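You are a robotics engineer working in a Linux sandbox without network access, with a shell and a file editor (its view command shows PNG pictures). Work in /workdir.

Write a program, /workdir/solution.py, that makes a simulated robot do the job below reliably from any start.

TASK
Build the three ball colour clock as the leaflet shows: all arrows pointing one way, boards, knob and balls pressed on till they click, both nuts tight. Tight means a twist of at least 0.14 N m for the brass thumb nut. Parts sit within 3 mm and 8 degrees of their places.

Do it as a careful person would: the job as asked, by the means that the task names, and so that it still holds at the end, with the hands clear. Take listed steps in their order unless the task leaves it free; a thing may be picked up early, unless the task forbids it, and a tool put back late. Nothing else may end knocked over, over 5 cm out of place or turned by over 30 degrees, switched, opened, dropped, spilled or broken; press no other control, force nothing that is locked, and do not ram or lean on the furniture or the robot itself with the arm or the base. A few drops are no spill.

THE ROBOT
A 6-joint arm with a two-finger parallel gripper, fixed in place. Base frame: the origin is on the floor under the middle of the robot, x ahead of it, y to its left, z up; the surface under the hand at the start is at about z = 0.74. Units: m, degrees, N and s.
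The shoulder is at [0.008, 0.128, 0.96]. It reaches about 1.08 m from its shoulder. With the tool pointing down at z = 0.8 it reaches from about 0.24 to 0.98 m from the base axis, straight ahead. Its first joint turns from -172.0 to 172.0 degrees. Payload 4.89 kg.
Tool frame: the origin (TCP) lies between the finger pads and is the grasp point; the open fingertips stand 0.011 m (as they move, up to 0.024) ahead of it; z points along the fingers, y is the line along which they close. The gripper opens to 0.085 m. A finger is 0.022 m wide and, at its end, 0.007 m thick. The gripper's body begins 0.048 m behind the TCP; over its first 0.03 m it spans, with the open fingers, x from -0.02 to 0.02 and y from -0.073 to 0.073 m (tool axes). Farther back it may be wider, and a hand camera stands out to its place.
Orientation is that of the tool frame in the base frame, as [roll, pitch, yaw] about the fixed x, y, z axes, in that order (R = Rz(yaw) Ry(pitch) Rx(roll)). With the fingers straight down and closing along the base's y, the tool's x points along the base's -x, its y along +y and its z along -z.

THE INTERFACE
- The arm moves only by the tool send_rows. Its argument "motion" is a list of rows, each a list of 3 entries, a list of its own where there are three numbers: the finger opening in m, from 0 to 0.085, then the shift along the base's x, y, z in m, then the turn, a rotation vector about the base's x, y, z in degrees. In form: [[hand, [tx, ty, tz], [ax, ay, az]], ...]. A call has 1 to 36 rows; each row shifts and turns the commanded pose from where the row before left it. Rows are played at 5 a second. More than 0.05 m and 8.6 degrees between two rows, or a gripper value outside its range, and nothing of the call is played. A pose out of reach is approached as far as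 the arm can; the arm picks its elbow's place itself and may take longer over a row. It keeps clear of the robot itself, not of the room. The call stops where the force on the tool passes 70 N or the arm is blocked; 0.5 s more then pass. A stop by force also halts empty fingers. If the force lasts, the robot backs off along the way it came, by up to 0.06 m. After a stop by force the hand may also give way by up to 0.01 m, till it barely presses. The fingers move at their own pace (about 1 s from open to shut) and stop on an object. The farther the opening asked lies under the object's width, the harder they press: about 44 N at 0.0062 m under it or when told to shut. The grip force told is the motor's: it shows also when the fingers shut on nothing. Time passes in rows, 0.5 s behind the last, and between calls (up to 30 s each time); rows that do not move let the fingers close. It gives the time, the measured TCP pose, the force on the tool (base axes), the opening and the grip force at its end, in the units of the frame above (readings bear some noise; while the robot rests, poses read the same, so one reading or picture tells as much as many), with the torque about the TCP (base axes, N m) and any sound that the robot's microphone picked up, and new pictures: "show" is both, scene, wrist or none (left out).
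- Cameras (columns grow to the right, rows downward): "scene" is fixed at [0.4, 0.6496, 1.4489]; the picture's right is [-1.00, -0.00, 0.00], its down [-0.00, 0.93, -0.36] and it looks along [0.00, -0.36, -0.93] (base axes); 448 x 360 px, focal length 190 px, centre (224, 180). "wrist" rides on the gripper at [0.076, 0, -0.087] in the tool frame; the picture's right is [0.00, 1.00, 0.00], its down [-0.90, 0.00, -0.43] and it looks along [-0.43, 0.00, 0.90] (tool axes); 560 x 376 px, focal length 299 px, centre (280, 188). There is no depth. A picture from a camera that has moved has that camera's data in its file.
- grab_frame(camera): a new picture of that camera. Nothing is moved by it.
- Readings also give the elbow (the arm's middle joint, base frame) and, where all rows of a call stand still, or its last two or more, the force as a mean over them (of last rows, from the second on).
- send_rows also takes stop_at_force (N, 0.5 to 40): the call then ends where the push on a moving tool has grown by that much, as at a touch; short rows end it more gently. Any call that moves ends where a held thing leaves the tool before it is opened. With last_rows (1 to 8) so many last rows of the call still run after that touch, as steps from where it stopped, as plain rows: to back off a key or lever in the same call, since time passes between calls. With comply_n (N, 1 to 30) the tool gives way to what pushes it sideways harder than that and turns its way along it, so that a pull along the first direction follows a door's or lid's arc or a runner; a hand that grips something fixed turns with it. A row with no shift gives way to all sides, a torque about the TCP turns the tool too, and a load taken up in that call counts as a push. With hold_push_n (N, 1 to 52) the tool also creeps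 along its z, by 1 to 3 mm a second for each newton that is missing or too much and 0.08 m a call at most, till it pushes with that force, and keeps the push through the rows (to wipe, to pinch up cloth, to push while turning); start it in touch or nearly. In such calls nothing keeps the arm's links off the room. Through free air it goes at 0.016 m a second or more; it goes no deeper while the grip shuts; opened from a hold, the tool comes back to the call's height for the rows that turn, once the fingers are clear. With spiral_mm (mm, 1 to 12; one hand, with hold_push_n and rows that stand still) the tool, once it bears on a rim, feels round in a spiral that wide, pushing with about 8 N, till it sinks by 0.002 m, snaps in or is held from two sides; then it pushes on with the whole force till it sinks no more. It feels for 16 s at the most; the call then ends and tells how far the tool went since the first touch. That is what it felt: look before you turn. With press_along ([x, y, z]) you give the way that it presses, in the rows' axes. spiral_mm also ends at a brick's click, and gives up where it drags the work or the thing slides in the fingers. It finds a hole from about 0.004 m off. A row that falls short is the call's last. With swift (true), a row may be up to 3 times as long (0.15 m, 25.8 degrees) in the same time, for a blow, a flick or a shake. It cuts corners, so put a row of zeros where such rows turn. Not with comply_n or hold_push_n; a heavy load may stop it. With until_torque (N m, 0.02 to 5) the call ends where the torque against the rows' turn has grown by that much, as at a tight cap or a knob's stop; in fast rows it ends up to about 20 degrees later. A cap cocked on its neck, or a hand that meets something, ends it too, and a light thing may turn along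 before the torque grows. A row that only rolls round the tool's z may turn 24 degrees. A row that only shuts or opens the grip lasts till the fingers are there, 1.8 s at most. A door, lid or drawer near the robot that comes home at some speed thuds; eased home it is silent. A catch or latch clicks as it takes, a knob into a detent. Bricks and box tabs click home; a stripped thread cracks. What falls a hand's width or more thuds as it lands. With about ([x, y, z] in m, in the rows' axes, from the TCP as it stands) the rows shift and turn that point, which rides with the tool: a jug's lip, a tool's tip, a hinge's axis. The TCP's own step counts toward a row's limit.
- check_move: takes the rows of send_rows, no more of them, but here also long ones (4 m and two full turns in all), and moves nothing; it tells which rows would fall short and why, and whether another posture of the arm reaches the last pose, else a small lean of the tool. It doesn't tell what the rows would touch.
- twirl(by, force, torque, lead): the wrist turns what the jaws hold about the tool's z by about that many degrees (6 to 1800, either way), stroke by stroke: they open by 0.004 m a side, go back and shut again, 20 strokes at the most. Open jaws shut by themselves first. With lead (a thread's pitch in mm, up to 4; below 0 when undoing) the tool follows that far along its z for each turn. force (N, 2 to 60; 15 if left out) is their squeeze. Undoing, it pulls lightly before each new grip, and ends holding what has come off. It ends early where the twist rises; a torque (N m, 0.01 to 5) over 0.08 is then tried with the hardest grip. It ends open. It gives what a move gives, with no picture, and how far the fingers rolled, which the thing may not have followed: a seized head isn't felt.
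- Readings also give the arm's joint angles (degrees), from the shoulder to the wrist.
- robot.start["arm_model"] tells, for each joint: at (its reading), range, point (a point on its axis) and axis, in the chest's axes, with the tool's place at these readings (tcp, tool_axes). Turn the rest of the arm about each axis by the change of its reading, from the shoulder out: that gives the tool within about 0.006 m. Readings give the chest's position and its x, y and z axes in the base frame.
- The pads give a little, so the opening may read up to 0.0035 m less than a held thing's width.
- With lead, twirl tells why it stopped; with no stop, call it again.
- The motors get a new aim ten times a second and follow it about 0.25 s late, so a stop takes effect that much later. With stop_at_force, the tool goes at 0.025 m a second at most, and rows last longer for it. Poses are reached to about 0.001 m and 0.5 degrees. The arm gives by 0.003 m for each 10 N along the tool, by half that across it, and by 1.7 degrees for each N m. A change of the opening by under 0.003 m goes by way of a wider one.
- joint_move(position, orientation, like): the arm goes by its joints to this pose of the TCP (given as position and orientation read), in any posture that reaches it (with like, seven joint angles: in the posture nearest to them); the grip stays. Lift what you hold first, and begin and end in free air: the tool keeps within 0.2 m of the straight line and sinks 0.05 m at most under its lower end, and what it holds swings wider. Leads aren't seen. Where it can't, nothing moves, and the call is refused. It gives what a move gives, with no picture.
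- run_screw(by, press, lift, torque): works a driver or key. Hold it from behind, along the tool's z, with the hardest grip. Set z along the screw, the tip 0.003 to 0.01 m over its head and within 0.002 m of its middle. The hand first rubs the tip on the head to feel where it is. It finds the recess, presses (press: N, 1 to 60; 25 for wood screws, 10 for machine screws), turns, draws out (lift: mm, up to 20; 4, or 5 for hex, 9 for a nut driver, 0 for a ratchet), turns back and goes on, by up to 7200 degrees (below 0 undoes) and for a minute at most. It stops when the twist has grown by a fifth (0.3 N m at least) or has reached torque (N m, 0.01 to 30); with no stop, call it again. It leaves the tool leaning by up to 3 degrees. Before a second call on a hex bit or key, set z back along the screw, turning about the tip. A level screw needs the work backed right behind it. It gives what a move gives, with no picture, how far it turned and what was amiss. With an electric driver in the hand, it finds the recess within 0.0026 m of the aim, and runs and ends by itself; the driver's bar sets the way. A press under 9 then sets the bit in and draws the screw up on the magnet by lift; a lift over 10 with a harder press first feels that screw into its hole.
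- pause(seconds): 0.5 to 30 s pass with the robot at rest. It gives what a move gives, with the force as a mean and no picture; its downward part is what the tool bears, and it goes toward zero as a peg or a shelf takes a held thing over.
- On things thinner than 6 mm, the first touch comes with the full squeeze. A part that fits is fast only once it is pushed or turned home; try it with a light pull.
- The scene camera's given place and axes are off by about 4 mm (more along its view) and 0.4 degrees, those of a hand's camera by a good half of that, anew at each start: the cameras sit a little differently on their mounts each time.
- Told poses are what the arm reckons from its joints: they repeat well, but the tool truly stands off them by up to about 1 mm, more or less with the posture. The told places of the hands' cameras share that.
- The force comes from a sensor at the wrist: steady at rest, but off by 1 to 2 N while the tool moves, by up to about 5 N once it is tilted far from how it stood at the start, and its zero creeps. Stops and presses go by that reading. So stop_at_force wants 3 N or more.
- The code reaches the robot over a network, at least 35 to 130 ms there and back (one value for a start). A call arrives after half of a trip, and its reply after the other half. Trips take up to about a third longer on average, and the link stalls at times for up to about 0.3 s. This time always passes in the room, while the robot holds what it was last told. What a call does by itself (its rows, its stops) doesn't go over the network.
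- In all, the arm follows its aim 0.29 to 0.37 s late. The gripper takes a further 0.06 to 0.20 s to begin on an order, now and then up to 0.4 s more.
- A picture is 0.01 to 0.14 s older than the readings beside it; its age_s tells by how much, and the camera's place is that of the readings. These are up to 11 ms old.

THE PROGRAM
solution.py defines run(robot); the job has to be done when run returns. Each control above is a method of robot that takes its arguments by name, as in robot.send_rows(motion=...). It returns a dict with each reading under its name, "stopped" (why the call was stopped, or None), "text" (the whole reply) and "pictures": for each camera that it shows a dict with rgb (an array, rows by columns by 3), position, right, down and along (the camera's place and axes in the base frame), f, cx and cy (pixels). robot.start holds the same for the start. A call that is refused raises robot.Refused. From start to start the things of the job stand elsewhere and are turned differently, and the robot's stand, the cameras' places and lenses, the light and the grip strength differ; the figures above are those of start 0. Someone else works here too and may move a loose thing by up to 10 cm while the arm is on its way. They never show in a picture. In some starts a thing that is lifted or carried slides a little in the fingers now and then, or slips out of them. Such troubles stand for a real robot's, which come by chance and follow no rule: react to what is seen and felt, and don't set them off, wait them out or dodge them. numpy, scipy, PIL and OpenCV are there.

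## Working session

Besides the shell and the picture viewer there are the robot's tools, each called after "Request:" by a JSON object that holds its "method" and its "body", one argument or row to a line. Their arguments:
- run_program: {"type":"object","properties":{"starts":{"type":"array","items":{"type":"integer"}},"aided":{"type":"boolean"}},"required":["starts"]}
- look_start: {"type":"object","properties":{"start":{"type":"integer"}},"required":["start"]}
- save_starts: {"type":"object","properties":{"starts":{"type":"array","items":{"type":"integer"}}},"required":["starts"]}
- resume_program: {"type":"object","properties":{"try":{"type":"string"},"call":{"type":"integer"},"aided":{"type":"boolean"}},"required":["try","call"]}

Start 0 reads:
time: 0.0
position: [0.469, 0.3132, 1.0206]
orientation: [-180.0, 0.0, -180.0]
ft_force: [0.0, 0.0, 0.0]
ft_torque: [0.0, 0.0, 0.0]
gripper_width: 0.0852
finger_force: 0.0
joint angles: [22.4, 3.4, 0.0, 104.7, 108.1, 90.0, 22.3]
elbow: [0.0802, 0.016, 1.384]
chest position: [-0.0, -0.0, 0.96]
chest axes: [[1.0, 0.0, 0.0], [0.0, 1.0, 0.0], [0.0, 0.0, 1.0]]
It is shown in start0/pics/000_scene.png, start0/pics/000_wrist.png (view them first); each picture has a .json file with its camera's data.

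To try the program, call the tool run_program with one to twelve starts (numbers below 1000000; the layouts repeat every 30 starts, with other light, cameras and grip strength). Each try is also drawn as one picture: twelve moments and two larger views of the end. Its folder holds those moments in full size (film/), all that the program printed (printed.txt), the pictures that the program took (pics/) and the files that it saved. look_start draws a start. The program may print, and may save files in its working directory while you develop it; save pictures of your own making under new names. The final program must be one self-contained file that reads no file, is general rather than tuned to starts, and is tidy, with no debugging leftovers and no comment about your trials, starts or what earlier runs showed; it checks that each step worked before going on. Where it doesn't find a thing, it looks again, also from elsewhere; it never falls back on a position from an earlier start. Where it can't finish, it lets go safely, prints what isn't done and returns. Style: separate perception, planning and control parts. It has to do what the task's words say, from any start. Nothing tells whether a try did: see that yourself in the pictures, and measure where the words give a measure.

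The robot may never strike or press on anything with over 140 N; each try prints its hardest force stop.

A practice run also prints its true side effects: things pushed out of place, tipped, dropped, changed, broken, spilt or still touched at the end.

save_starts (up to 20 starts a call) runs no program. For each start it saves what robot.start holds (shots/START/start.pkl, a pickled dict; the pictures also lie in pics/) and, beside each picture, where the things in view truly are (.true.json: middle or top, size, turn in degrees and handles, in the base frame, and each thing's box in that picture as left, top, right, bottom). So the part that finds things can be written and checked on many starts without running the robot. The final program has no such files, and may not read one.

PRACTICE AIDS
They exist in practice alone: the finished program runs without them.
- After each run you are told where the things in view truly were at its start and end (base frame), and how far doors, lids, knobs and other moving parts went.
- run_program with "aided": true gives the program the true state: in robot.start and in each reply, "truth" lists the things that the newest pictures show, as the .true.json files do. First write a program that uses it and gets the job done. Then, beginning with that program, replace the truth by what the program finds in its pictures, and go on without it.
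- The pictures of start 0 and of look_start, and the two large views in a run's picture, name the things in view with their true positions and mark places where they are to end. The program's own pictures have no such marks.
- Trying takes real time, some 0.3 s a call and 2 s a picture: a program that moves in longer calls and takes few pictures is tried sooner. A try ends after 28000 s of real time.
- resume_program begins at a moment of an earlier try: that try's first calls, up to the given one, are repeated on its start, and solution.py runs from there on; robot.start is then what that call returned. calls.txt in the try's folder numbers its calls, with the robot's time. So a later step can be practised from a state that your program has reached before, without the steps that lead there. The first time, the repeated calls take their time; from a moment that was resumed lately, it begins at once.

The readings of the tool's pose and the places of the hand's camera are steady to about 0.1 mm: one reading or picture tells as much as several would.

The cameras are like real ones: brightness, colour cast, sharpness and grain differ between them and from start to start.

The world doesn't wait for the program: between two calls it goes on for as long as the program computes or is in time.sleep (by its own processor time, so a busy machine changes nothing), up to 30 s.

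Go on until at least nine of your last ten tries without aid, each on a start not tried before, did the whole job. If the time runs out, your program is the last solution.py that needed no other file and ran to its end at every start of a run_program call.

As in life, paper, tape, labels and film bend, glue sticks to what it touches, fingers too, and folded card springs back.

```bash
cd /workdir; ls -laR . | head -50; cat start0/pics/*.json
```

```text
.:
total 16
drwxr-xr-x  4 agent agent 4096 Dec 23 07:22 .
drwxr-xr-x 22 root  root  4096 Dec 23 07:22 ..
drwxr-xr-x  2 agent agent 4096 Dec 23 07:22 pics
drwxr-xr-x  3 agent agent 4096 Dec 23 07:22 start0

./pics:
total 8
drwxr-xr-x 2 agent agent 4096 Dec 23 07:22 .
drwxr-xr-x 4 agent agent 4096 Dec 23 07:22 ..

./start0:
total 12
drwxr-xr-x 3 agent agent 4096 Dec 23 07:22 .
drwxr-xr-x 4 agent agent 4096 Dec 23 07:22 ..
drwxr-xr-x 2 agent agent 4096 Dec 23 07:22 pics

./start0/pics:
total 528
drwxr-xr-x 2 agent agent   4096 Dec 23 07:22 .
drwxr-xr-x 3 agent agent   4096 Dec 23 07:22 ..
-rw-r--r-- 1 agent agent    192 Jan  1  1970 000_scene.json
-rw-r--r-- 1 agent agent 245970 Jan  1  1970 000_scene.png
-rw-r--r-- 1 agent agent    192 Jan  1  1970 000_wrist.json
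-rw-r--r-- 1 agent agent 273424 Jan  1  1970 000_wrist.png
{"position": [0.4, 0.6496, 1.4489], "right": [-1.0, -0.002, 0.0], "down": [-0.0019, 0.9313, -0.3643], "along": [0.0007, -0.3643, -0.9313], "f": 189.5, "cx": 224.0, "cy": 180.0, "age_s": 0.082}{"position": [0.3929, 0.3127, 1.108], "right": [-0.0018, 1.0, -0.0011], "down": [0.9029, 0.0021, 0.43], "along": [0.43, -0.0002, -0.9029], "f": 299.0, "cx": 280.0, "cy": 188.0, "age_s": 0.097}
```

View /workdir/start0/pics/000_scene.png

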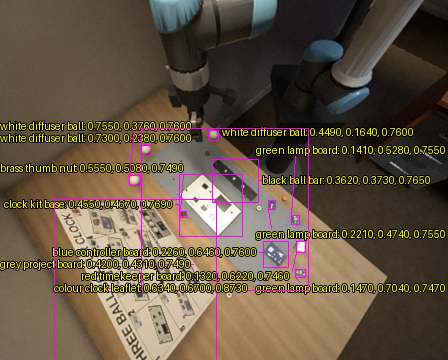

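View /workdir/start0/pics/000_wrist.png

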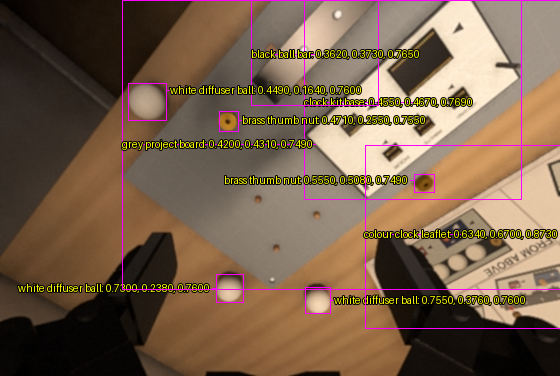

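Request:
{"method": "save_starts", "body": {
  "starts": [0,1,2,3,4,5,6,7,8,9,10,11,12,13,14,15,16,17,18,19]
}}

```text
shots/0: start.pkl, pics/000_scene.true.json, pics/000_wrist.true.json
shots/1: start.pkl, pics/000_scene.true.json, pics/000_wrist.true.json
shots/2: start.pkl, pics/000_scene.true.json, pics/000_wrist.true.json
shots/3: start.pkl, pics/000_scene.true.json, pics/000_wrist.true.json
shots/4: start.pkl, pics/000_scene.true.json, pics/000_wrist.true.json
shots/5: start.pkl, pics/000_scene.true.json, pics/000_wrist.true.json
shots/6: start.pkl, pics/000_scene.true.json, pics/000_wrist.true.json
shots/7: start.pkl, pics/000_scene.true.json, pics/000_wrist.true.json
shots/8: start.pkl, pics/000_scene.true.json, pics/000_wrist.true.json
shots/9: start.pkl, pics/000_scene.true.json, pics/000_wrist.true.json
shots/10: start.pkl, pics/000_scene.true.json, pics/000_wrist.true.json
shots/11: start.pkl, pics/000_scene.true.json, pics/000_wrist.true.json
shots/12: start.pkl, pics/000_scene.true.json, pics/000_wrist.true.json
shots/13: start.pkl, pics/000_scene.true.json, pics/000_wrist.true.json
shots/14: start.pkl, pics/000_scene.true.json, pics/000_wrist.true.json
shots/15: start.pkl, pics/000_scene.true.json, pics/000_wrist.true.json
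shots/16: start.pkl, pics/000_scene.true.json, pics/000_wrist.true.json
shots/17: start.pkl, pics/000_scene.true.json, pics/000_wrist.true.json
shots/18: start.pkl, pics/000_scene.true.json, pics/000_wrist.true.json
shots/19: start.pkl, pics/000_scene.true.json, pics/000_wrist.true.json
```

Request:
{"method": "look_start", "body": {
  "start": 1
}}

```text
time: 0.0
position: [-0.1525, 0.5865, 1.0329]
orientation: [-179.9, 0.0, -179.9]
ft_force: [0.0, 0.0, 0.0]
ft_torque: [0.0, 0.0, 0.0]
gripper_width: 0.0852
finger_force: 0.0
joint angles: [97.5, 17.6, 0.0, 85.7, 103.2, 90.0, 97.4]
elbow: [0.036, 0.126, 1.3647]
chest position: [-0.0002, -0.0, 0.96]
chest axes: [[1.0, 0.0, 0.0], [0.0, 1.0, 0.0], [0.0, 0.0, 1.0]]
pictures: runs/002_start1/pics/000_scene.png, runs/002_start1/pics/000_wrist.png
```

```bash
cd /workdir; ls -R shots/0 runs; cat shots/0/pics/000_scene.true.json; echo; cat shots/0/pics/000_wrist.true.json; nproc; free -g; python3 -c "import cv2, scipy, numpy; print(cv2.__version__, scipy.__version__, numpy.__version__)"
```

```text
runs:
002_start1

runs/002_start1:
pics

runs/002_start1/pics:
000_scene.json
000_scene.png
000_wrist.json
000_wrist.png

shots/0:
pics
start.pkl

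shots/0/pics:
000_scene.json
000_scene.png
000_scene.true.json
000_wrist.json
000_wrist.png
000_wrist.true.json
{"time_s": 0.0, "things": [{"name": "clock kit base", "centre": [0.455, 0.467, 0.769], "size": [0.22, 0.125, 0.043], "yaw": -45.0, "tilt": 0, "foot_top_z": [0.748, 0.791], "box": [179, 174, 242, 236]}, {"name": "black ball bar", "centre": [0.362, 0.373, 0.765], "size": [0.216, 0.038, 0.014], "yaw": -45.0, "tilt": 0, "foot_top_z": [0.758, 0.772], "box": [212, 159, 258, 202]}, {"name": "blue controller board", "centre": [0.226, 0.646, 0.76], "size": [0.07, 0.046, 0.024], "yaw": -44.0, "tilt": 0, "foot_top_z": [0.748, 0.772], "box": [263, 241, 288, 267]}, {"name": "red timekeeper board", "centre": [0.132, 0.622, 0.746], "size": [0.032, 0.024, 0.012], "yaw": -102.0, "tilt": 0, "foot_top_z": [0.74, 0.752], "box": [296, 241, 305, 252]}, {"name": "green lamp board", "centre": [0.221, 0.474, 0.755], "size": [0.031, 0.02, 0.014], "yaw": 72.0, "tilt": 0, "foot_top_z": [0.748, 0.762], "box": [268, 200, 275, 209]}, {"name": "green lamp board", "centre": [0.147, 0.704, 0.747], "size": [0.031, 0.02, 0.014], "yaw": -7.0, "tilt": 0, "foot_top_z": [0.74, 0.754], "box": [295, 269, 305, 277]}, {"name": "green lamp board", "centre": [0.141, 0.528, 0.755], "size": [0.031, 0.02, 0.014], "yaw": -84.0, "tilt": 0, "foot_top_z": [0.748, 0.762], "box": [291, 215, 299, 224]}, {"name": "brass thumb nut", "centre": [0.555, 0.508, 0.749], "size": [0.022, 0.022, 0.014], "yaw": -178.0, "tilt": 15, "foot_top_z": [0.738, 0.759], "box": [180, 211, 186, 217]}, {"name": "brass thumb nut", "centre": [0.471, 0.255, 0.755], "size": [0.022, 0.022, 0.014], "yaw": -55.0, "tilt": 0, "foot_top_z": [0.748, 0.762]}, {"name": "white diffuser ball", "centre": [0.73, 0.238, 0.76], "size": [0.04, 0.04, 0.039], "yaw":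 110.0, "tilt": 0, "foot_top_z": [0.74, 0.779], "box": [141, 145, 151, 155]}, {"name": "white diffuser ball", "centre": [0.449, 0.164, 0.76], "size": [0.04, 0.04, 0.039], "yaw": 125.0, "tilt": 0, "foot_top_z": [0.74, 0.779], "box": [209, 130, 218, 140]}, {"name": "white diffuser ball", "centre": [0.755, 0.376, 0.76], "size": [0.04, 0.04, 0.039], "yaw": -33.0, "tilt": 0, "foot_top_z": [0.74, 0.779], "box": [129, 175, 140, 185]}, {"name": "grey project board", "centre": [0.42, 0.431, 0.749], "size": [0.64, 0.28, 0.018], "yaw": -45.0, "tilt": 0, "foot_top_z": [0.74, 0.758], "box": [141, 128, 308, 290]}, {"name": "colour clock leaflet", "centre": [0.634, 0.67, 0.873], "size": [0.42, 0.193, 0.265], "yaw": -50.0, "tilt": 0, "foot_top_z": [0.74, 1.005], "box": [54, 199, 216, 360]}]}
{"time_s": 0.0, "things": [{"name": "clock kit base", "centre": [0.455, 0.467, 0.769], "size": [0.22, 0.125, 0.043], "yaw": -45.0, "tilt": 0, "foot_top_z": [0.748, 0.791], "box": [304, 0, 521, 199]}, {"name": "black ball bar", "centre": [0.362, 0.373, 0.765], "size": [0.216, 0.038, 0.014], "yaw": -45.0, "tilt": 0, "foot_top_z": [0.758, 0.772], "box": [251, 0, 378, 105]}, {"name": "blue controller board", "centre": [0.226, 0.646, 0.76], "size": [0.07, 0.046, 0.024], "yaw": -44.0, "tilt": 0, "foot_top_z": [0.748, 0.772]}, {"name": "red timekeeper board", "centre": [0.132, 0.622, 0.746], "size": [0.032, 0.024, 0.012], "yaw": -102.0, "tilt": 0, "foot_top_z": [0.74, 0.752]}, {"name": "green lamp board", "centre": [0.221, 0.474, 0.755], "size": [0.031, 0.02, 0.014], "yaw": 72.0, "tilt": 0, "foot_top_z": [0.748, 0.762]}, {"name": "green lamp board", "centre": [0.147, 0.704, 0.747], "size": [0.031, 0.02, 0.014], "yaw": -7.0, "tilt": 0, "foot_top_z": [0.74, 0.754]}, {"name": "green lamp board", "centre": [0.141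, 0.528, 0.755], "size": [0.031, 0.02, 0.014], "yaw": -84.0, "tilt": 0, "foot_top_z": [0.748, 0.762]}, {"name": "brass thumb nut", "centre": [0.555, 0.508, 0.749], "size": [0.022, 0.022, 0.014], "yaw": -178.0, "tilt": 15, "foot_top_z": [0.738, 0.759], "box": [414, 174, 434, 192]}, {"name": "brass thumb nut", "centre": [0.471, 0.255, 0.755], "size": [0.022, 0.022, 0.014], "yaw": -55.0, "tilt": 0, "foot_top_z": [0.748, 0.762], "box": [219, 111, 238, 131]}, {"name": "white diffuser ball", "centre": [0.73, 0.238, 0.76], "size": [0.04, 0.04, 0.039], "yaw": 110.0, "tilt": 0, "foot_top_z": [0.74, 0.779], "box": [216, 274, 243, 302]}, {"name": "white diffuser ball", "centre": [0.449, 0.164, 0.76], "size": [0.04, 0.04, 0.039], "yaw": 125.0, "tilt": 0, "foot_top_z": [0.74, 0.779], "box": [128, 83, 166, 120]}, {"name": "white diffuser ball", "centre": [0.755, 0.376, 0.76], "size": [0.04, 0.04, 0.039], "yaw": -33.0, "tilt": 0, "foot_top_z": [0.74, 0.779], "box": [305, 287, 330, 313]}, {"name": "grey project board", "centre": [0.42, 0.431, 0.749], "size": [0.64, 0.28, 0.018], "yaw": -45.0, "tilt": 0, "foot_top_z": [0.74, 0.758], "box": [122, 0, 560, 289]}, {"name": "colour clock leaflet", "centre": [0.634, 0.67, 0.873], "size": [0.42, 0.193, 0.265], "yaw": -50.0, "tilt": 0, "foot_top_z": [0.74, 1.005], "box": [365, 145, 560, 328]}]}2
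               total        used        free      shared  buff/cache   available
Mem:               3           0           3           0           0           3
Swap:              0           0           0
4.12.0 1.16.1 2.3.5
```

View /workdir/runs/002_start1/pics/000_scene.png

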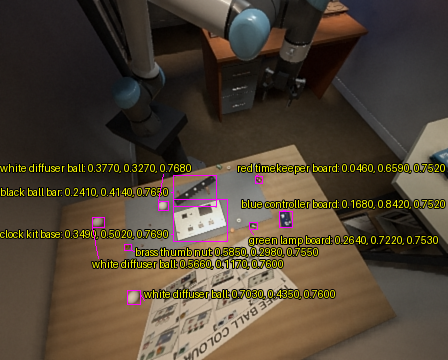

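View /workdir/runs/002_start1/pics/000_wrist.png

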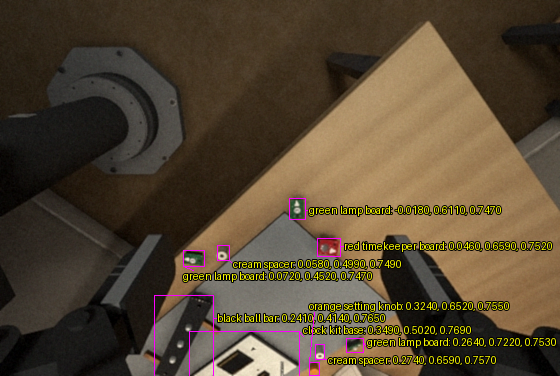

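```bash
cd /workdir; cat > lst.py <<'E'
import json,sys,pickle
import numpy as np
for s in map(int,sys.argv[1:]):
    st=pickle.load(open(f'shots/{s}/start.pkl','rb'))
    print('==',s,st['position'],st['orientation'],st['pictures']['scene']['position'],st['pictures']['scene']['along'],st['pictures']['scene']['f'],st['pictures']['wrist']['f'])
    seen=set()
    for c in('scene','wrist'):
        for t in json.load(open(f'shots/{s}/pics/000_{c}.true.json'))['things']:
            k=(t['name'],tuple(t['centre']))
            if k in seen: continue
            seen.add(k)
            print('  ',{k:v for k,v in t.items() if k!='box'})
E
python3 lst.py 1 2 3; python3 -c "
import pickle
st=pickle.load(open('shots/0/start.pkl','rb'))
for k,v in st.items():
    if k!='pictures': print(k,':',v)
print({c:{k:v for k,v in p.items() if k!='rgb'} for c,p in st['pictures'].items()})
"
```

```text
== 1 [-0.1525, 0.5865, 1.0329] [-179.9, 0.0, -179.9] [0.3995 0.6498 1.4488] [-0.3594 -0.1899 -0.9136] 153.0 299.0
   {'name': 'clock kit base', 'centre': [0.349, 0.502, 0.769], 'size': [0.22, 0.125, 0.043], 'yaw': -45.0, 'tilt': 0, 'foot_top_z': [0.748, 0.791]}
   {'name': 'black ball bar', 'centre': [0.241, 0.414, 0.765], 'size': [0.216, 0.038, 0.014], 'yaw': 154.0, 'tilt': 0, 'foot_top_z': [0.758, 0.772]}
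   {'name': 'cream spacer', 'centre': [0.058, 0.499, 0.749], 'size': [0.015, 0.015, 0.018], 'yaw': 17.0, 'tilt': 0, 'foot_top_z': [0.74, 0.758]}
   {'name': 'cream spacer', 'centre': [0.274, 0.659, 0.757], 'size': [0.015, 0.015, 0.018], 'yaw': 26.0, 'tilt': 0, 'foot_top_z': [0.748, 0.766]}
   {'name': 'blue controller board', 'centre': [0.168, 0.842, 0.752], 'size': [0.07, 0.046, 0.024], 'yaw': 30.0, 'tilt': 0, 'foot_top_z': [0.74, 0.764]}
   {'name': 'red timekeeper board', 'centre': [0.046, 0.659, 0.752], 'size': [0.032, 0.024, 0.012], 'yaw': 76.0, 'tilt': 22, 'foot_top_z': [0.74, 0.764]}
   {'name': 'green lamp board', 'centre': [0.072, 0.452, 0.747], 'size': [0.031, 0.02, 0.014], 'yaw': -98.0, 'tilt': 0, 'foot_top_z': [0.74, 0.754]}
   {'name': 'green lamp board', 'centre': [0.264, 0.722, 0.753], 'size': [0.031, 0.02, 0.014], 'yaw': 105.0, 'tilt': 27, 'foot_top_z': [0.739, 0.767]}
   {'name': 'green lamp board', 'centre': [-0.018, 0.611, 0.747], 'size': [0.031, 0.02, 0.014], 'yaw': -176.0, 'tilt': 0, 'foot_top_z': [0.74, 0.754]}
   {'name': 'orange setting knob', 'centre': [0.324, 0.652, 0.755], 'size': [0.018, 0.018, 0.015], 'yaw': -85.0, 'tilt': 0, 'foot_top_z': [0.748, 0.763]}
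   {'name': 'brass thumb nut', 'centre': [0.585, 0.298, 0.755], 'size': [0.022, 0.022, 0.014], 'yaw': 139.0, 'tilt': 0, 'foot_top_z': [0.748, 0.762]}
   {'name': 'white diffuser ball', 'centre': [0.377, 0.327, 0.768], 'size': [0.04, 0.04, 0.039], 'yaw': -63.0, 'tilt': 0, 'foot_top_z': [0.748, 0.787]}
   {'name': 'white diffuser ball', 'centre': [0.703, 0.435, 0.76], 'size': [0.04, 0.04, 0.039], 'yaw': 98.0, 'tilt': 0, 'foot_top_z': [0.74, 0.779]}
   {'name': 'white diffuser ball', 'centre': [0.566, 0.117, 0.76], 'size': [0.04, 0.04, 0.039], 'yaw': -109.0, 'tilt': 97, 'foot_top_z': [0.732, 0.788]}
== 2 [0.3916, 0.4598, 1.0304] [180.0, 0.0, 180.0] [0.0506 0.6499 1.2889] [ 0.4827 -0.0992 -0.8702] 150.2 299.0
   {'name': 'clock kit base', 'centre': [0.385, 0.537, 0.769], 'size': [0.22, 0.125, 0.043], 'yaw': -45.0, 'tilt': 0, 'foot_top_z': [0.748, 0.791]}
   {'name': 'black ball bar', 'centre': [0.256, 0.434, 0.761], 'size': [0.216, 0.038, 0.014], 'yaw': 157.0, 'tilt': 3, 'foot_top_z': [0.748, 0.773]}
   {'name': 'cream spacer', 'centre': [0.368, 0.712, 0.749], 'size': [0.015, 0.015, 0.018], 'yaw': 112.0, 'tilt': 0, 'foot_top_z': [0.74, 0.758]}
   {'name': 'blue controller board', 'centre': [0.154, 0.88, 0.752], 'size': [0.07, 0.046, 0.024], 'yaw': -113.0, 'tilt': 0, 'foot_top_z': [0.74, 0.764]}
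   {'name': 'red timekeeper board', 'centre': [0.143, 0.576, 0.754], 'size': [0.032, 0.024, 0.012], 'yaw': -102.0, 'tilt': 0, 'foot_top_z': [0.748, 0.76]}
   {'name': 'green lamp board', 'centre': [0.182, 0.606, 0.755], 'size': [0.031, 0.02, 0.014], 'yaw': 150.0, 'tilt': 0, 'foot_top_z': [0.748, 0.762]}
   {'name': 'green lamp board', 'centre': [0.284, 0.705, 0.755], 'size': [0.031, 0.02, 0.014], 'yaw': -165.0, 'tilt': 0, 'foot_top_z': [0.748, 0.762]}
   {'name': 'green lamp board', 'centre': [0.18, 0.752, 0.755], 'size': [0.031, 0.02, 0.014], 'yaw': -108.0, 'tilt': 0, 'foot_top_z': [0.748, 0.762]}
   {'name': 'orange setting knob', 'centre': [0.057, 0.791, 0.747], 'size': [0.018, 0.018, 0.015], 'yaw': -36.0, 'tilt': 0, 'foot_top_z': [0.74, 0.755]}
   {'name': 'brass thumb nut', 'centre': [0.651, 0.41, 0.749], 'size': [0.022, 0.022, 0.014], 'yaw': 167.0, 'tilt': 16, 'foot_top_z': [0.738, 0.76]}
   {'name': 'brass thumb nut', 'centre': [0.519, 0.195, 0.747], 'size': [0.022, 0.022, 0.014], 'yaw': 70.0, 'tilt': 0, 'foot_top_z': [0.74, 0.754]}
   {'name': 'white diffuser ball', 'centre': [0.706, 0.296, 0.757], 'size': [0.04, 0.04, 0.039], 'yaw': 35.0, 'tilt': 180, 'foot_top_z': [0.737, 0.777]}
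   {'name': 'white diffuser ball', 'centre': [0.643, 0.514, 0.757], 'size': [0.04, 0.04, 0.039], 'yaw': -152.0, 'tilt': 180, 'foot_top_z': [0.737, 0.777]}
   {'name': 'white diffuser ball', 'centre': [0.458, 0.371, 0.768], 'size': [0.04, 0.04, 0.039], 'yaw': -2.0, 'tilt': 0, 'foot_top_z': [0.748, 0.787]}
   {'name': 'grey project board', 'centre': [0.349, 0.502, 0.749], 'size': [0.64, 0.28, 0.018], 'yaw': -45.0, 'tilt': 0, 'foot_top_z': [0.74, 0.758]}
   {'name': 'colour clock leaflet', 'centre': [0.586, 0.725, 0.873], 'size': [0.42, 0.193, 0.265], 'yaw': -38.0, 'tilt': 0, 'foot_top_z': [0.74, 1.005]}
== 3 [0.4564, 0.3788, 1.0893] [-180.0, 0.0, 180.0] [0.0506 0.5004 1.449 ] [ 0.4944  0.312  -0.8113] 176.0 299.0
   {'name': 'clock kit base', 'centre': [0.552, 0.524, 0.768], 'size': [0.22, 0.125, 0.043], 'yaw': -134.0, 'tilt': 1, 'foot_top_z': [0.746, 0.791]}
   {'name': 'black ball bar', 'centre': [0.449, 0.377, 0.762], 'size': [0.216, 0.038, 0.014], 'yaw': -33.0, 'tilt': 3, 'foot_top_z': [0.748, 0.775]}
   {'name': 'blue controller board', 'centre': [0.393, 0.605, 0.76], 'size': [0.07, 0.046, 0.024], 'yaw': -173.0, 'tilt': 0, 'foot_top_z': [0.748, 0.772]}
   {'name': 'red timekeeper board', 'centre': [0.201, 0.729, 0.746], 'size': [0.032, 0.024, 0.012], 'yaw': -5.0, 'tilt': 0, 'foot_top_z': [0.74, 0.752]}
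   {'name': 'green lamp board', 'centre': [0.281, 0.779, 0.747], 'size': [0.031, 0.02, 0.014], 'yaw': -9.0, 'tilt': 0, 'foot_top_z': [0.74, 0.754]}
   {'name': 'green lamp board', 'centre': [0.274, 0.717, 0.747], 'size': [0.031, 0.02, 0.014], 'yaw': 107.0, 'tilt': 0, 'foot_top_z': [0.74, 0.754]}
   {'name': 'green lamp board', 'centre': [0.458, 0.641, 0.755], 'size': [0.031, 0.02, 0.014], 'yaw': 150.0, 'tilt': 0, 'foot_top_z': [0.748, 0.762]}
   {'name': 'orange setting knob', 'centre': [0.537, 0.666, 0.747], 'size': [0.018, 0.018, 0.015], 'yaw': -66.0, 'tilt': 0, 'foot_top_z': [0.74, 0.755]}
   {'name': 'brass thumb nut', 'centre': [0.602, 0.254, 0.755], 'size': [0.022, 0.022, 0.014], 'yaw': -146.0, 'tilt': 0, 'foot_top_z': [0.748, 0.762]}
   {'name': 'brass thumb nut', 'centre': [0.675, 0.217, 0.755], 'size': [0.022, 0.022, 0.014], 'yaw': -179.0, 'tilt': 0, 'foot_top_z': [0.748, 0.762]}
   {'name': 'white diffuser ball', 'centre': [0.721, 0.448, 0.768], 'size': [0.04, 0.04, 0.039], 'yaw': -25.0, 'tilt': 0, 'foot_top_z': [0.748, 0.787]}
   {'name': 'white diffuser ball', 'centre': [0.657, 0.373, 0.768], 'size': [0.04, 0.04, 0.039], 'yaw': 162.0, 'tilt': 0, 'foot_top_z': [0.748, 0.787]}
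   {'name': 'white diffuser ball', 'centre': [0.629, 0.179, 0.768], 'size': [0.04, 0.04, 0.039], 'yaw': -116.0, 'tilt': 0, 'foot_top_z': [0.748, 0.787]}
   {'name': 'grey project board', 'centre': [0.526, 0.467, 0.749], 'size': [0.64, 0.28, 0.018], 'yaw': -45.0, 'tilt': 0, 'foot_top_z': [0.74, 0.758]}
stopped : None
text : time: 0.0
position: [0.469, 0.3132, 1.0206]
orientation: [-180.0, 0.0, -180.0]
ft_force: [0.0, 0.0, 0.0]
ft_torque: [0.0, 0.0, 0.0]
gripper_width: 0.0852
finger_force: 0.0
joint angles: [22.4, 3.4, 0.0, 104.7, 108.1, 90.0, 22.3]
elbow: [0.0802, 0.016, 1.384]
chest position: [-0.0, -0.0, 0.96]
chest axes: [[1.0, 0.0, 0.0], [0.0, 1.0, 0.0], [0.0, 0.0, 1.0]]
time : 0.0
position : [0.469, 0.3132, 1.0206]
orientation : [-180.0, 0.0, -180.0]
ft_force : [0.0, 0.0, 0.0]
ft_torque : [0.0, 0.0, 0.0]
gripper_width : 0.0852
finger_force : 0.0
joint angles : [22.4, 3.4, 0.0, 104.7, 108.1, 90.0, 22.3]
elbow : [0.0802, 0.016, 1.384]
chest position : [-0.0, -0.0, 0.96]
chest axes : [[1.0, 0.0, 0.0], [0.0, 1.0, 0.0], [0.0, 0.0, 1.0]]
arm_model : {'at': [22.35, 3.36, 0.0, 104.73, 108.06, 89.96, 22.31], 'range': [[-170.0, 170.0], [-95.0, 112.0], [0.0, 0.0], [2.0, 164.0], [-66.0, 273.0], [-170.0, 170.0], [-175.0, 175.0]], 'point': [[0.06, 0.0, 0.0], [0.0075, 0.1276, 0.0], [0.0075, 0.1276, 0.0], [0.0804, 0.0159, 0.4243], [0.425, 0.1576, 0.3026], [0.3767, 0.2751, 0.3026], [0.4691, 0.3132, 0.2025]], 'axis': [[0.0, 0.0, 1.0], [-0.3803, 0.9249, 0.0], [0.0, 0.0, 0.0], [-0.3803, 0.9249, 0.0], [0.3803, -0.9249, 0.0], [-0.9249, -0.3803, 0.0004], [-0.0007, 0.0005, -1.0]], 'slides': [False, False, False, False, False, False, False], 'tcp': [0.469, 0.3133, 0.0605], 'tool_axes': [[-1.0, -0.0007, 0.0007], [-0.0007, 1.0, 0.0005], [-0.0007, 0.0005, -1.0]]}
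{'scene': {'position': array([0.4   , 0.6496, 1.4489]), 'right': array([-1.   , -0.002,  0.   ]), 'down': array([-0.0019,  0.9313, -0.3643]), 'along': array([ 7.000e-04, -3.643e-01, -9.313e-01]), 'f': 189.5, 'cx': 224.0, 'cy': 180.0, 'age_s': 0.082}, 'wrist': {'position': array([0.3929, 0.3127, 1.108 ]), 'right': array([-0.0018,  1.    , -0.0011]), 'down': array([0.9029, 0.0021, 0.43  ]), 'along': array([ 4.300e-01, -2.000e-04, -9.029e-01]), 'f': 299.0, 'cx': 280.0, 'cy': 188.0, 'age_s': 0.097}}
```

```bash
cd /workdir; python3 -c "
import cv2,numpy as np
ims=[cv2.imread(f'shots/{s}/pics/000_scene.png') for s in range(20)]
rows=[np.hstack(ims[i*4:i*4+4]) for i in range(3)]
cv2.imwrite('pics/m_scene.png',np.vstack(rows))
ims=[cv2.imread(f'shots/{s}/pics/000_wrist.png') for s in range(20)]
rows=[np.hstack(ims[i*3:i*3+3]) for i in range(4)]
cv2.imwrite('pics/m_wrist.png',np.vstack(rows))
"
```

```text
(no output)
```

View /workdir/pics/m_scene.png

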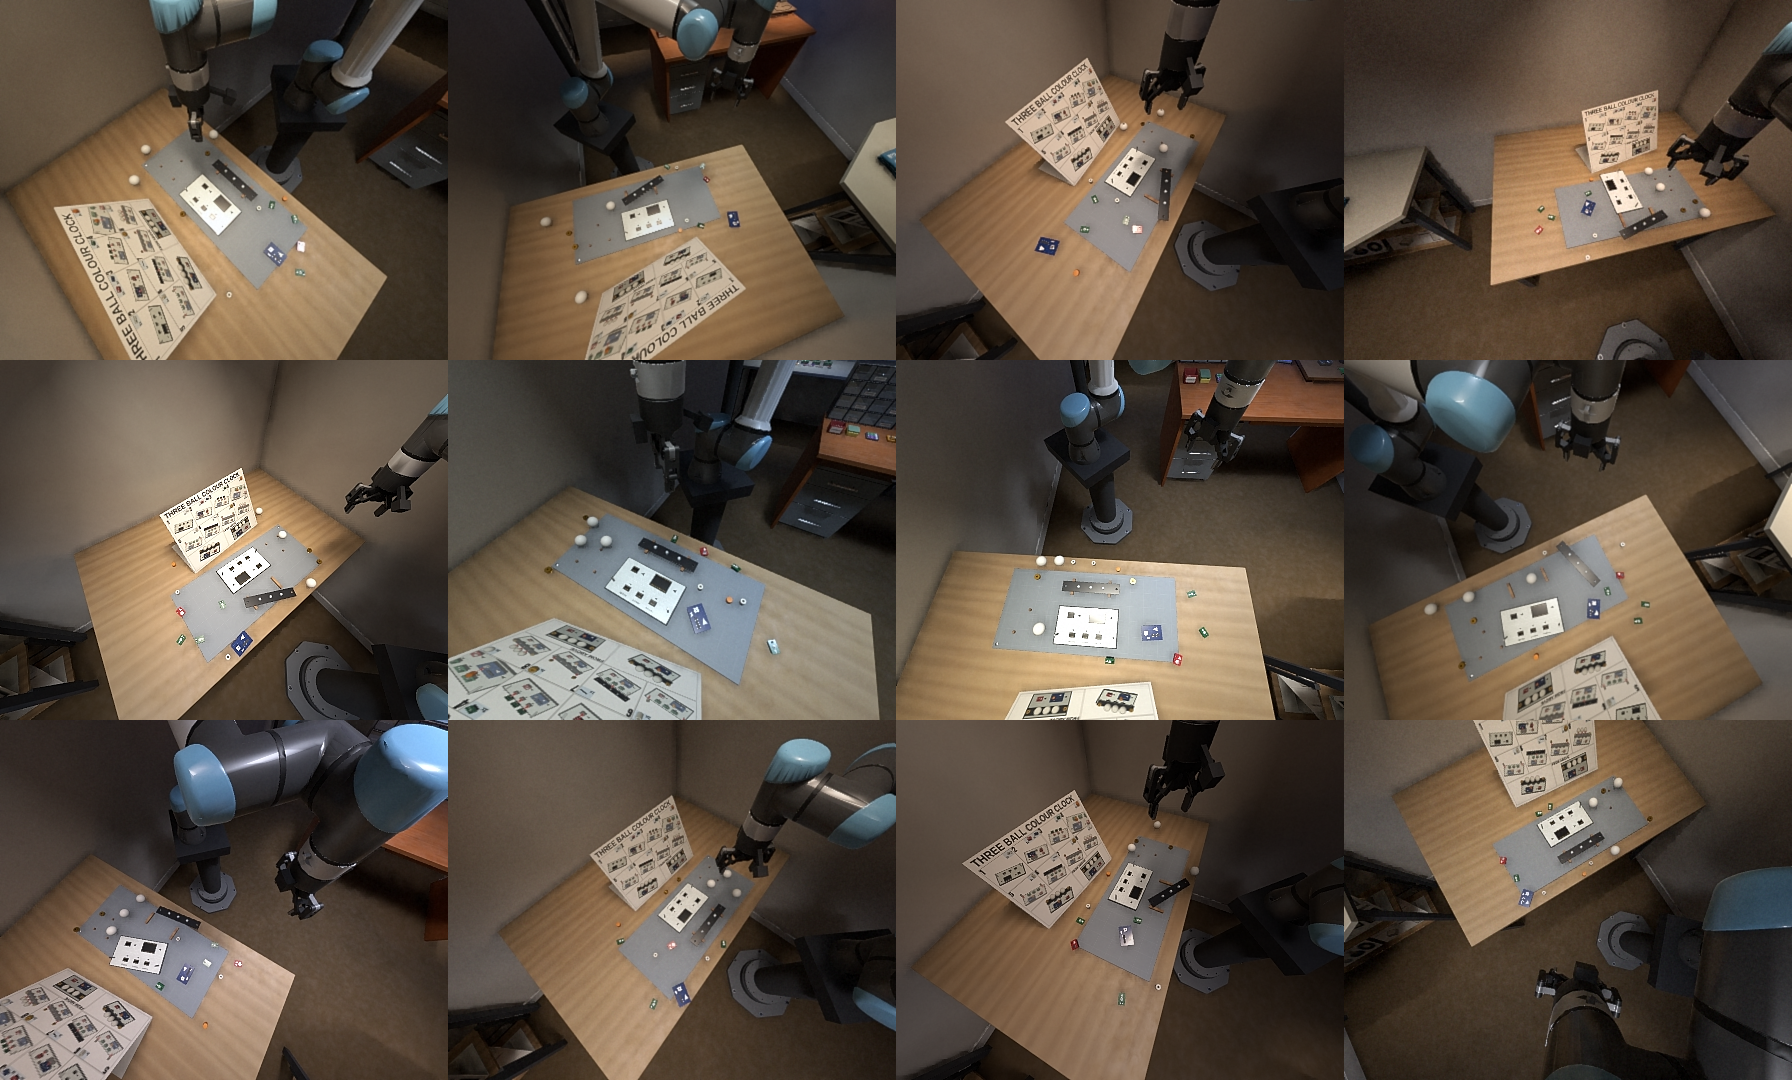

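View /workdir/pics/m_wrist.png

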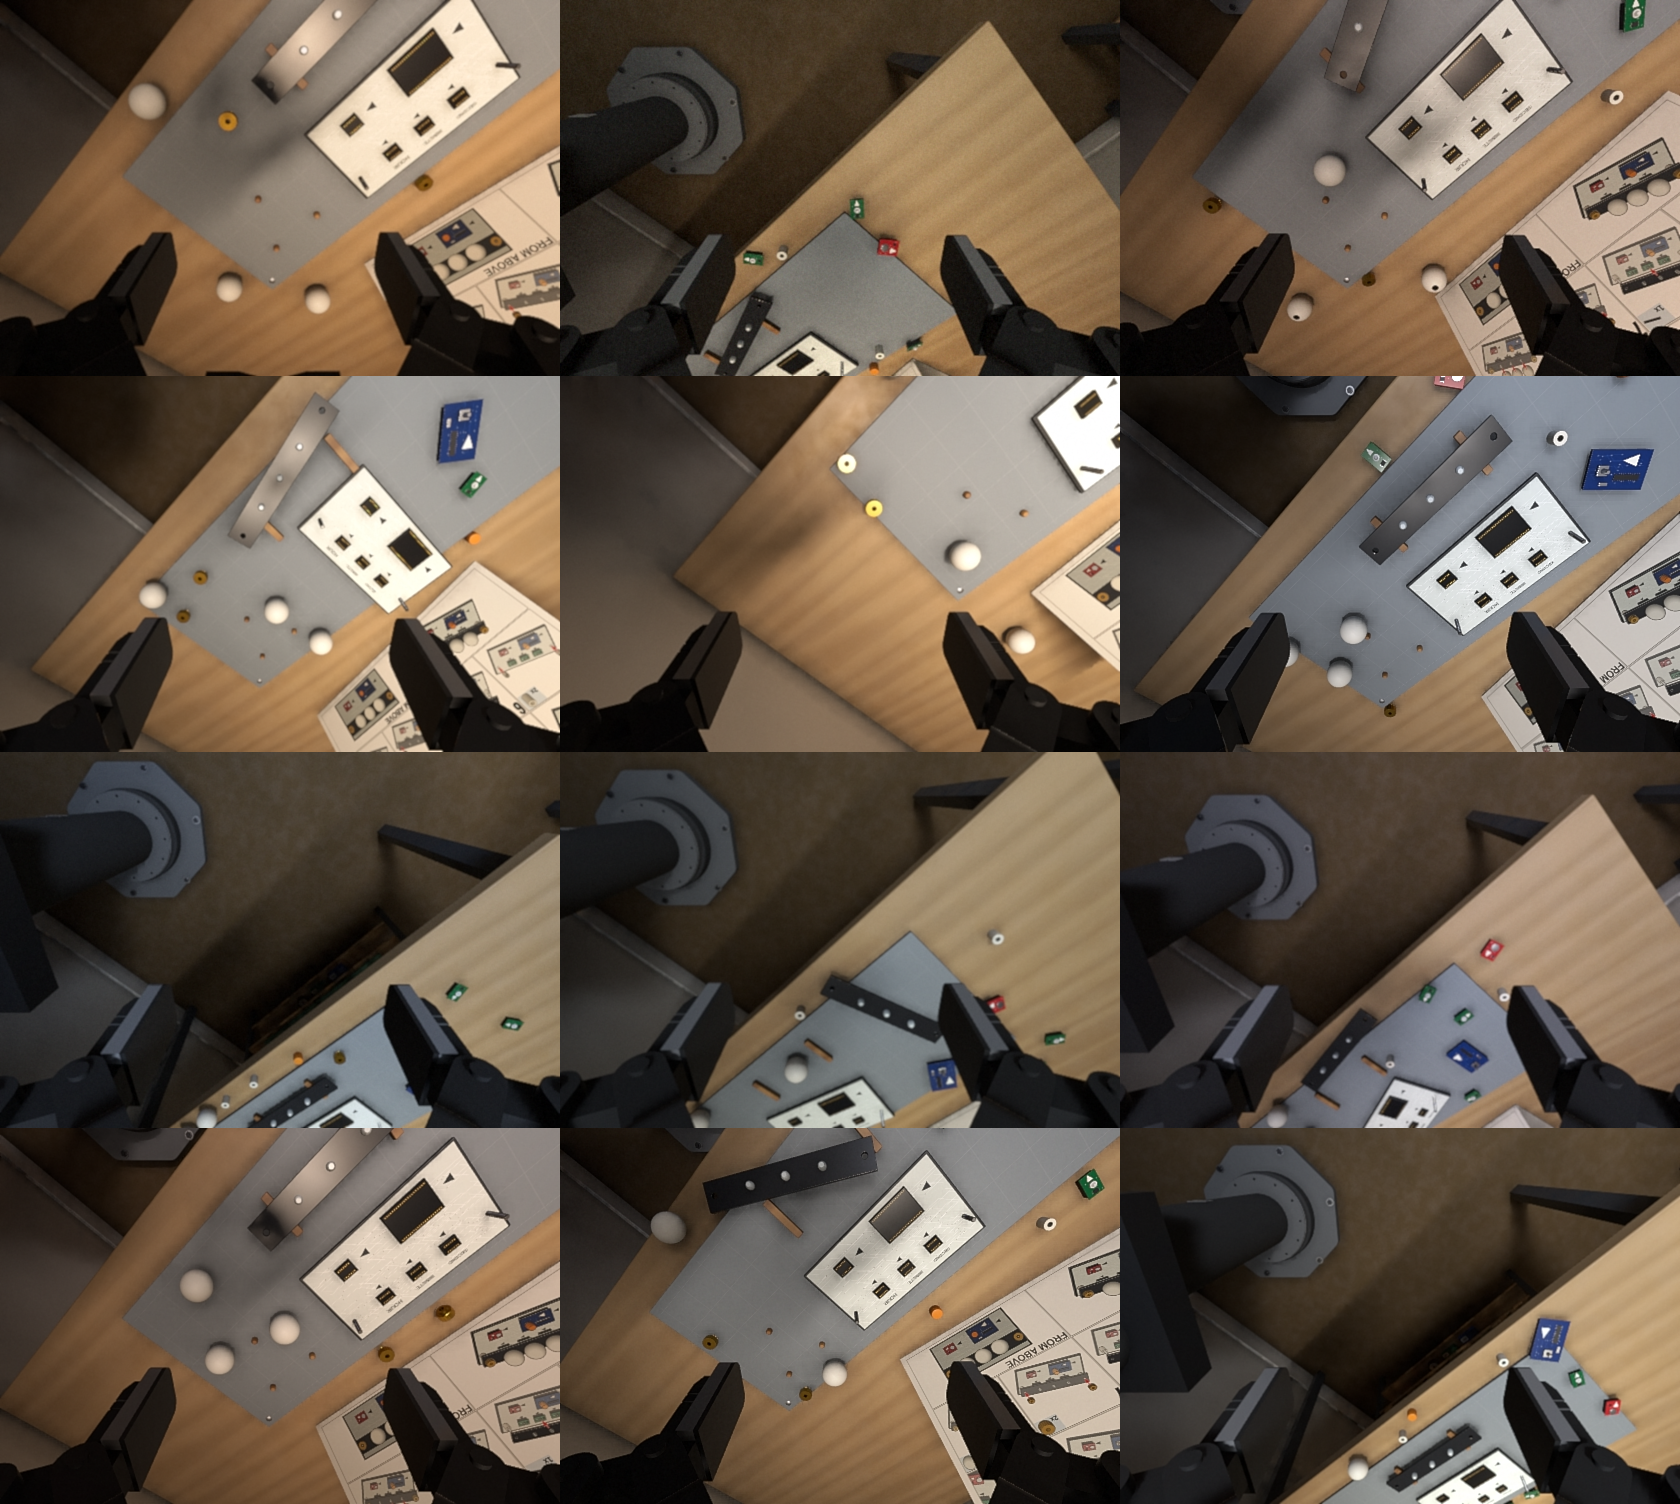

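Request:
{"method": "save_starts", "body": {
  "starts": [20,21,22,23,24,25,26,27,28,29,30,31,32,33,34,35,36,37,38,39]
}}

```text
shots/20: start.pkl, pics/000_scene.true.json, pics/000_wrist.true.json
shots/21: start.pkl, pics/000_scene.true.json, pics/000_wrist.true.json
shots/22: start.pkl, pics/000_scene.true.json, pics/000_wrist.true.json
shots/23: start.pkl, pics/000_scene.true.json, pics/000_wrist.true.json
shots/24: start.pkl, pics/000_scene.true.json, pics/000_wrist.true.json
shots/25: start.pkl, pics/000_scene.true.json, pics/000_wrist.true.json
shots/26: start.pkl, pics/000_scene.true.json, pics/000_wrist.true.json
shots/27: start.pkl, pics/000_scene.true.json, pics/000_wrist.true.json
shots/28: start.pkl, pics/000_scene.true.json, pics/000_wrist.true.json
shots/29: start.pkl, pics/000_scene.true.json, pics/000_wrist.true.json
shots/30: start.pkl, pics/000_scene.true.json, pics/000_wrist.true.json
shots/31: start.pkl, pics/000_scene.true.json, pics/000_wrist.true.json
shots/32: start.pkl, pics/000_scene.true.json, pics/000_wrist.true.json
shots/33: start.pkl, pics/000_scene.true.json, pics/000_wrist.true.json
shots/34: start.pkl, pics/000_scene.true.json, pics/000_wrist.true.json
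shots/35: start.pkl, pics/000_scene.true.json, pics/000_wrist.true.json
shots/36: start.pkl, pics/000_scene.true.json, pics/000_wrist.true.json
shots/37: start.pkl, pics/000_scene.true.json, pics/000_wrist.true.json
shots/38: start.pkl, pics/000_scene.true.json, pics/000_wrist.true.json
shots/39: start.pkl, pics/000_scene.true.json, pics/000_wrist.true.json
```

```bash
cd /workdir; cat > lst2.py <<'E'
import json,sys,pickle
import numpy as np
for s in range(40):
    st=pickle.load(open(f'shots/{s}/start.pkl','rb'))
    seen={}
    for c in('scene','wrist'):
        for t in json.load(open(f'shots/{s}/pics/000_{c}.true.json'))['things']:
            seen[(t['name'],tuple(t['centre']))]=t
    o=f"{s} n{len(seen)} h{np.round(st['position'],2).tolist()} "
    for t in seen.values():
        n=t['name']
        if n in('clock kit base','black ball bar','grey project board','colour clock leaflet'):
            o+=f"{n.split()[-1]}({t['centre'][0]:.2f},{t['centre'][1]:.2f},{t['yaw']:.0f},t{t['tilt']}) "
        elif t['tilt']>2: o+=f"{n.split()[0]}:t{t['tilt']} "
    print(o)
E
python3 lst2.py
```

```text
0 n14 h[0.47, 0.31, 1.02] base(0.46,0.47,-45,t0) bar(0.36,0.37,-45,t0) brass:t15 board(0.42,0.43,-45,t0) leaflet(0.63,0.67,-50,t0) 
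1 n14 h[-0.15, 0.59, 1.03] base(0.35,0.50,-45,t0) bar(0.24,0.41,154,t0) red:t22 green:t27 white:t97 
2 n16 h[0.39, 0.46, 1.03] base(0.39,0.54,-45,t0) bar(0.26,0.43,157,t3) brass:t16 white:t180 white:t180 board(0.35,0.50,-45,t0) leaflet(0.59,0.72,-38,t0) 
3 n14 h[0.46, 0.38, 1.09] base(0.55,0.52,-134,t1) bar(0.45,0.38,-33,t3) board(0.53,0.47,-45,t0) 
4 n12 h[0.5, 0.26, 1.05] base(0.39,0.61,-45,t0) bar(0.27,0.49,-69,t3) blue:t9 white:t38 
5 n15 h[0.32, 0.3, 1.04] base(0.42,0.43,-45,t0) bar(0.33,0.34,-45,t0) green:t21 board(0.39,0.40,-45,t0) 
6 n15 h[-0.05, 0.5, 1.06] base(0.53,0.61,-45,t0) bar(0.43,0.52,-45,t0) green:t31 
7 n14 h[-0.07, 0.6, 1.04] base(0.42,0.58,-58,t0) bar(0.16,0.67,-118,t0) red:t16 
8 n12 h[-0.14, 0.54, 1.08] base(0.40,0.54,-24,t0) bar(0.21,0.42,-36,t10) 
9 n14 h[0.34, 0.43, 1.03] base(0.35,0.57,-45,t0) bar(0.26,0.48,-45,t0) blue:t8 brass:t90 board(0.31,0.54,-45,t0) leaflet(0.56,0.70,-46,t0) 
10 n16 h[0.36, 0.4, 1.07] base(0.39,0.47,-45,t0) bar(0.29,0.33,-77,t17) red:t25 white:t53 board(0.35,0.43,-45,t0) leaflet(0.52,0.72,-53,t0) 
11 n13 h[-0.06, 0.45, 1.08] base(0.46,0.61,-45,t0) bar(0.36,0.52,-45,t0) blue:t8 
12 n16 h[0.17, 0.44, 1.09] base(0.49,0.50,-45,t0) bar(0.40,0.41,-45,t0) blue:t7 green:t37 board(0.46,0.47,-45,t0) 
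13 n12 h[0.38, 0.4, 1.06] base(0.56,0.57,-45,t0) bar(0.47,0.48,-45,t0) board(0.53,0.54,-45,t0) 
14 n13 h[0.61, 0.11, 0.99] base(0.50,0.60,140,t0) bar(0.38,0.52,152,t3) brass:t47 
15 n16 h[0.11, 0.53, 1.02] base(0.46,0.68,-45,t0) bar(0.36,0.58,-45,t0) board(0.42,0.64,-45,t0) 
16 n12 h[0.59, 0.26, 1.08] base(0.53,0.47,-45,t0) bar(0.30,0.44,-19,t9) green:t24 white:t53 board(0.49,0.43,-45,t0) 
17 n14 h[0.22, 0.41, 1.03] base(0.46,0.47,-45,t0) bar(0.19,0.60,-44,t0) green:t24 board(0.42,0.43,-45,t0) 
18 n10 h[0.55, 0.1, 1.08] base(0.49,0.64,-45,t0) bar(0.40,0.55,-45,t0) red:t19 
19 n14 h[0.58, 0.18, 1.01] base(0.53,0.47,-45,t0) bar(0.25,0.44,137,t0) green:t24 brass:t90 brass:t16 white:t97 board(0.49,0.43,-45,t0) 
20 n12 h[0.54, 0.12, 1.08] base(0.57,0.54,133,t0) bar(0.43,0.44,-45,t0) blue:t9 green:t17 
21 n16 h[0.06, 0.62, 1.06] base(0.41,0.54,-56,t0) bar(0.29,0.41,93,t7) green:t17 board(0.35,0.50,-45,t0) 
22 n14 h[0.21, 0.59, 1.0] base(0.53,0.54,-45,t0) bar(0.41,0.38,140,t15) white:t38 board(0.49,0.50,-45,t0) 
23 n10 h[0.55, 0.11, 1.03] base(0.48,0.57,134,t0) bar(0.36,0.52,-45,t0) green:t17 green:t34 
24 n13 h[-0.01, 0.53, 1.05] base(0.44,0.48,151,t0) bar(0.36,0.37,-45,t0) 
25 n12 h[0.49, 0.23, 1.08] base(0.49,0.57,-45,t0) bar(0.40,0.48,-45,t0) blue:t7 green:t33 
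26 n15 h[0.45, 0.31, 1.02] base(0.49,0.43,-45,t0) bar(0.40,0.34,-45,t0) white:t38 board(0.46,0.40,-45,t0) leaflet(0.76,0.53,-41,t0) 
27 n9 h[0.56, 0.06, 1.02] base(0.46,0.47,-45,t0) bar(0.31,0.43,135,t5) green:t17 white:t53 
28 n15 h[0.29, 0.34, 1.09] base(0.49,0.50,-45,t0) bar(0.34,0.49,-36,t4) board(0.46,0.47,-45,t0) 
29 n14 h[-0.12, 0.5, 1.04] base(0.35,0.58,144,t0) bar(0.11,0.54,-52,t13) cream:t90 blue:t8 white:t127 
30 n11 h[0.55, 0.1, 1.04] base(0.46,0.47,-45,t0) bar(0.36,0.37,-45,t0) 
31 n14 h[-0.05, 0.46, 1.0] base(0.35,0.50,-45,t0) bar(0.24,0.41,154,t0) red:t22 green:t27 white:t97 board(0.31,0.47,-45,t0) 
32 n16 h[0.13, 0.46, 1.01] base(0.39,0.54,-45,t0) bar(0.26,0.43,157,t3) brass:t16 white:t180 white:t180 board(0.35,0.50,-45,t0) 
33 n14 h[0.5, 0.32, 1.02] base(0.55,0.52,-134,t1) bar(0.45,0.38,-33,t3) board(0.53,0.47,-45,t0) 
34 n16 h[0.31, 0.42, 1.07] base(0.39,0.61,-45,t0) bar(0.27,0.49,-69,t3) blue:t9 white:t38 board(0.35,0.57,-45,t0) 
35 n13 h[0.45, 0.24, 1.04] base(0.42,0.43,-45,t0) bar(0.33,0.34,-45,t0) green:t21 board(0.39,0.40,-45,t0) 
36 n13 h[0.53, 0.14, 1.0] base(0.53,0.61,-45,t0) bar(0.43,0.52,-45,t0) green:t31 
37 n15 h[0.51, 0.34, 1.09] base(0.42,0.58,-58,t0) bar(0.16,0.67,-118,t0) red:t16 board(0.35,0.57,-45,t0) 
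38 n13 h[0.37, 0.25, 1.0] base(0.40,0.54,-24,t0) bar(0.21,0.42,-36,t10) brass:t9 board(0.35,0.50,-45,t0) 
39 n16 h[0.24, 0.48, 1.02] base(0.35,0.57,-45,t0) bar(0.26,0.48,-45,t0) blue:t8 brass:t90 board(0.31,0.54,-45,t0) 
```

```bash
mkdir -p /workdir/dev; cd /workdir; cat > dev/base.py <<'E'
import numpy as np, cv2, pickle
from scipy.spatial.transform import Rotation as Rot
def unit(v):
    v=np.asarray(v,float); return v/np.linalg.norm(v)
def rz(a): return Rot.from_euler('z',a,degrees=True).as_matrix()
def rv(v): return Rot.from_rotvec(v,degrees=True).as_matrix()
DOWN=np.diag([-1.,1,-1])
def down(yaw,tilt=0):
    # yaw: direction in which the camera looks (its -x), tilt: lean of the fingers toward that direction
    return rz(yaw)@rv([0,-tilt,0])@DOWN
CAM_P=np.array([0.076,0,-0.087]); CAM_A=np.array([-0.43,0,0.903])
class Arm:
    def __init__(s,robot):
        s.r=robot; s.take(robot.start); s.p=s.mp.copy(); s.R=s.mR.copy(); s.w=float(min(0.085,robot.start['gripper_width']))
    def take(s,o):
        s.o=o; s.mp=np.array(o['position'],float); s.mR=Rot.from_euler('xyz',o['orientation'],degrees=True).as_matrix(); return o
    def rows(s,p,R,w,step=0.04,turn=8.0,p0=None,R0=None):
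        p0=s.p if p0 is None else p0; R0=s.R if R0 is None else R0
        d=np.asarray(p)-p0; a=Rot.from_matrix(R@R0.T).as_rotvec(degrees=True)
        n=int(max(1,np.ceil(np.linalg.norm(d)/step),np.ceil(np.linalg.norm(a)/turn)))
        return [[float(w),(d/n).tolist(),(a/n).tolist()]]*n
    def go(s,p=None,R=None,w=None,step=0.04,turn=8.0,**k):
        p=s.p if p is None else np.asarray(p,float); R=s.R if R is None else R; w=s.w if w is None else w
        rows=s.rows(p,R,w,step,turn); s.w=w
        for i in range(0,len(rows),36):
            o=s.take(s.r.send_rows(motion=rows[i:i+36],**k))
            if o['stopped']:
                print('stopped',o['stopped']); s.p=s.mp.copy(); s.R=s.mR.copy(); return o
        s.p=p.copy(); s.R=R.copy(); return o
    def view(s,target,R,dist):
        return np.asarray(target)-R@(CAM_P+CAM_A*dist)
    def pic(s,cam='wrist'):
        o=s.r.grab_frame(camera=cam); return o['pictures'][cam]
E
cat > dev/e1.py <<'E'
def run(robot):
    a=Arm(robot)
    c=np.array([0.634,0.67,0.873]); yaw=40
    R=down(yaw,37)
    side=rz(yaw)@[0,1,0]; up=rz(yaw)@[np.cos(np.radians(58)),0,np.sin(np.radians(58))]
    o=a.go(a.view(c,R,0.36)+[0,0,0.0],R); print(o['text']); a.pic()
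    for u in(0.08,-0.01,-0.09):
        for v in(-0.13,0,0.13):
            R=down(yaw,25 if u<0 else 37)
            o=a.go(a.view(c+side*v+up*u,R,0.17),R); print(o['position'],o['stopped']); a.pic()
    print(o.keys())
E
cat dev/base.py dev/e1.py > solution.py
```

```text
(no output)
```

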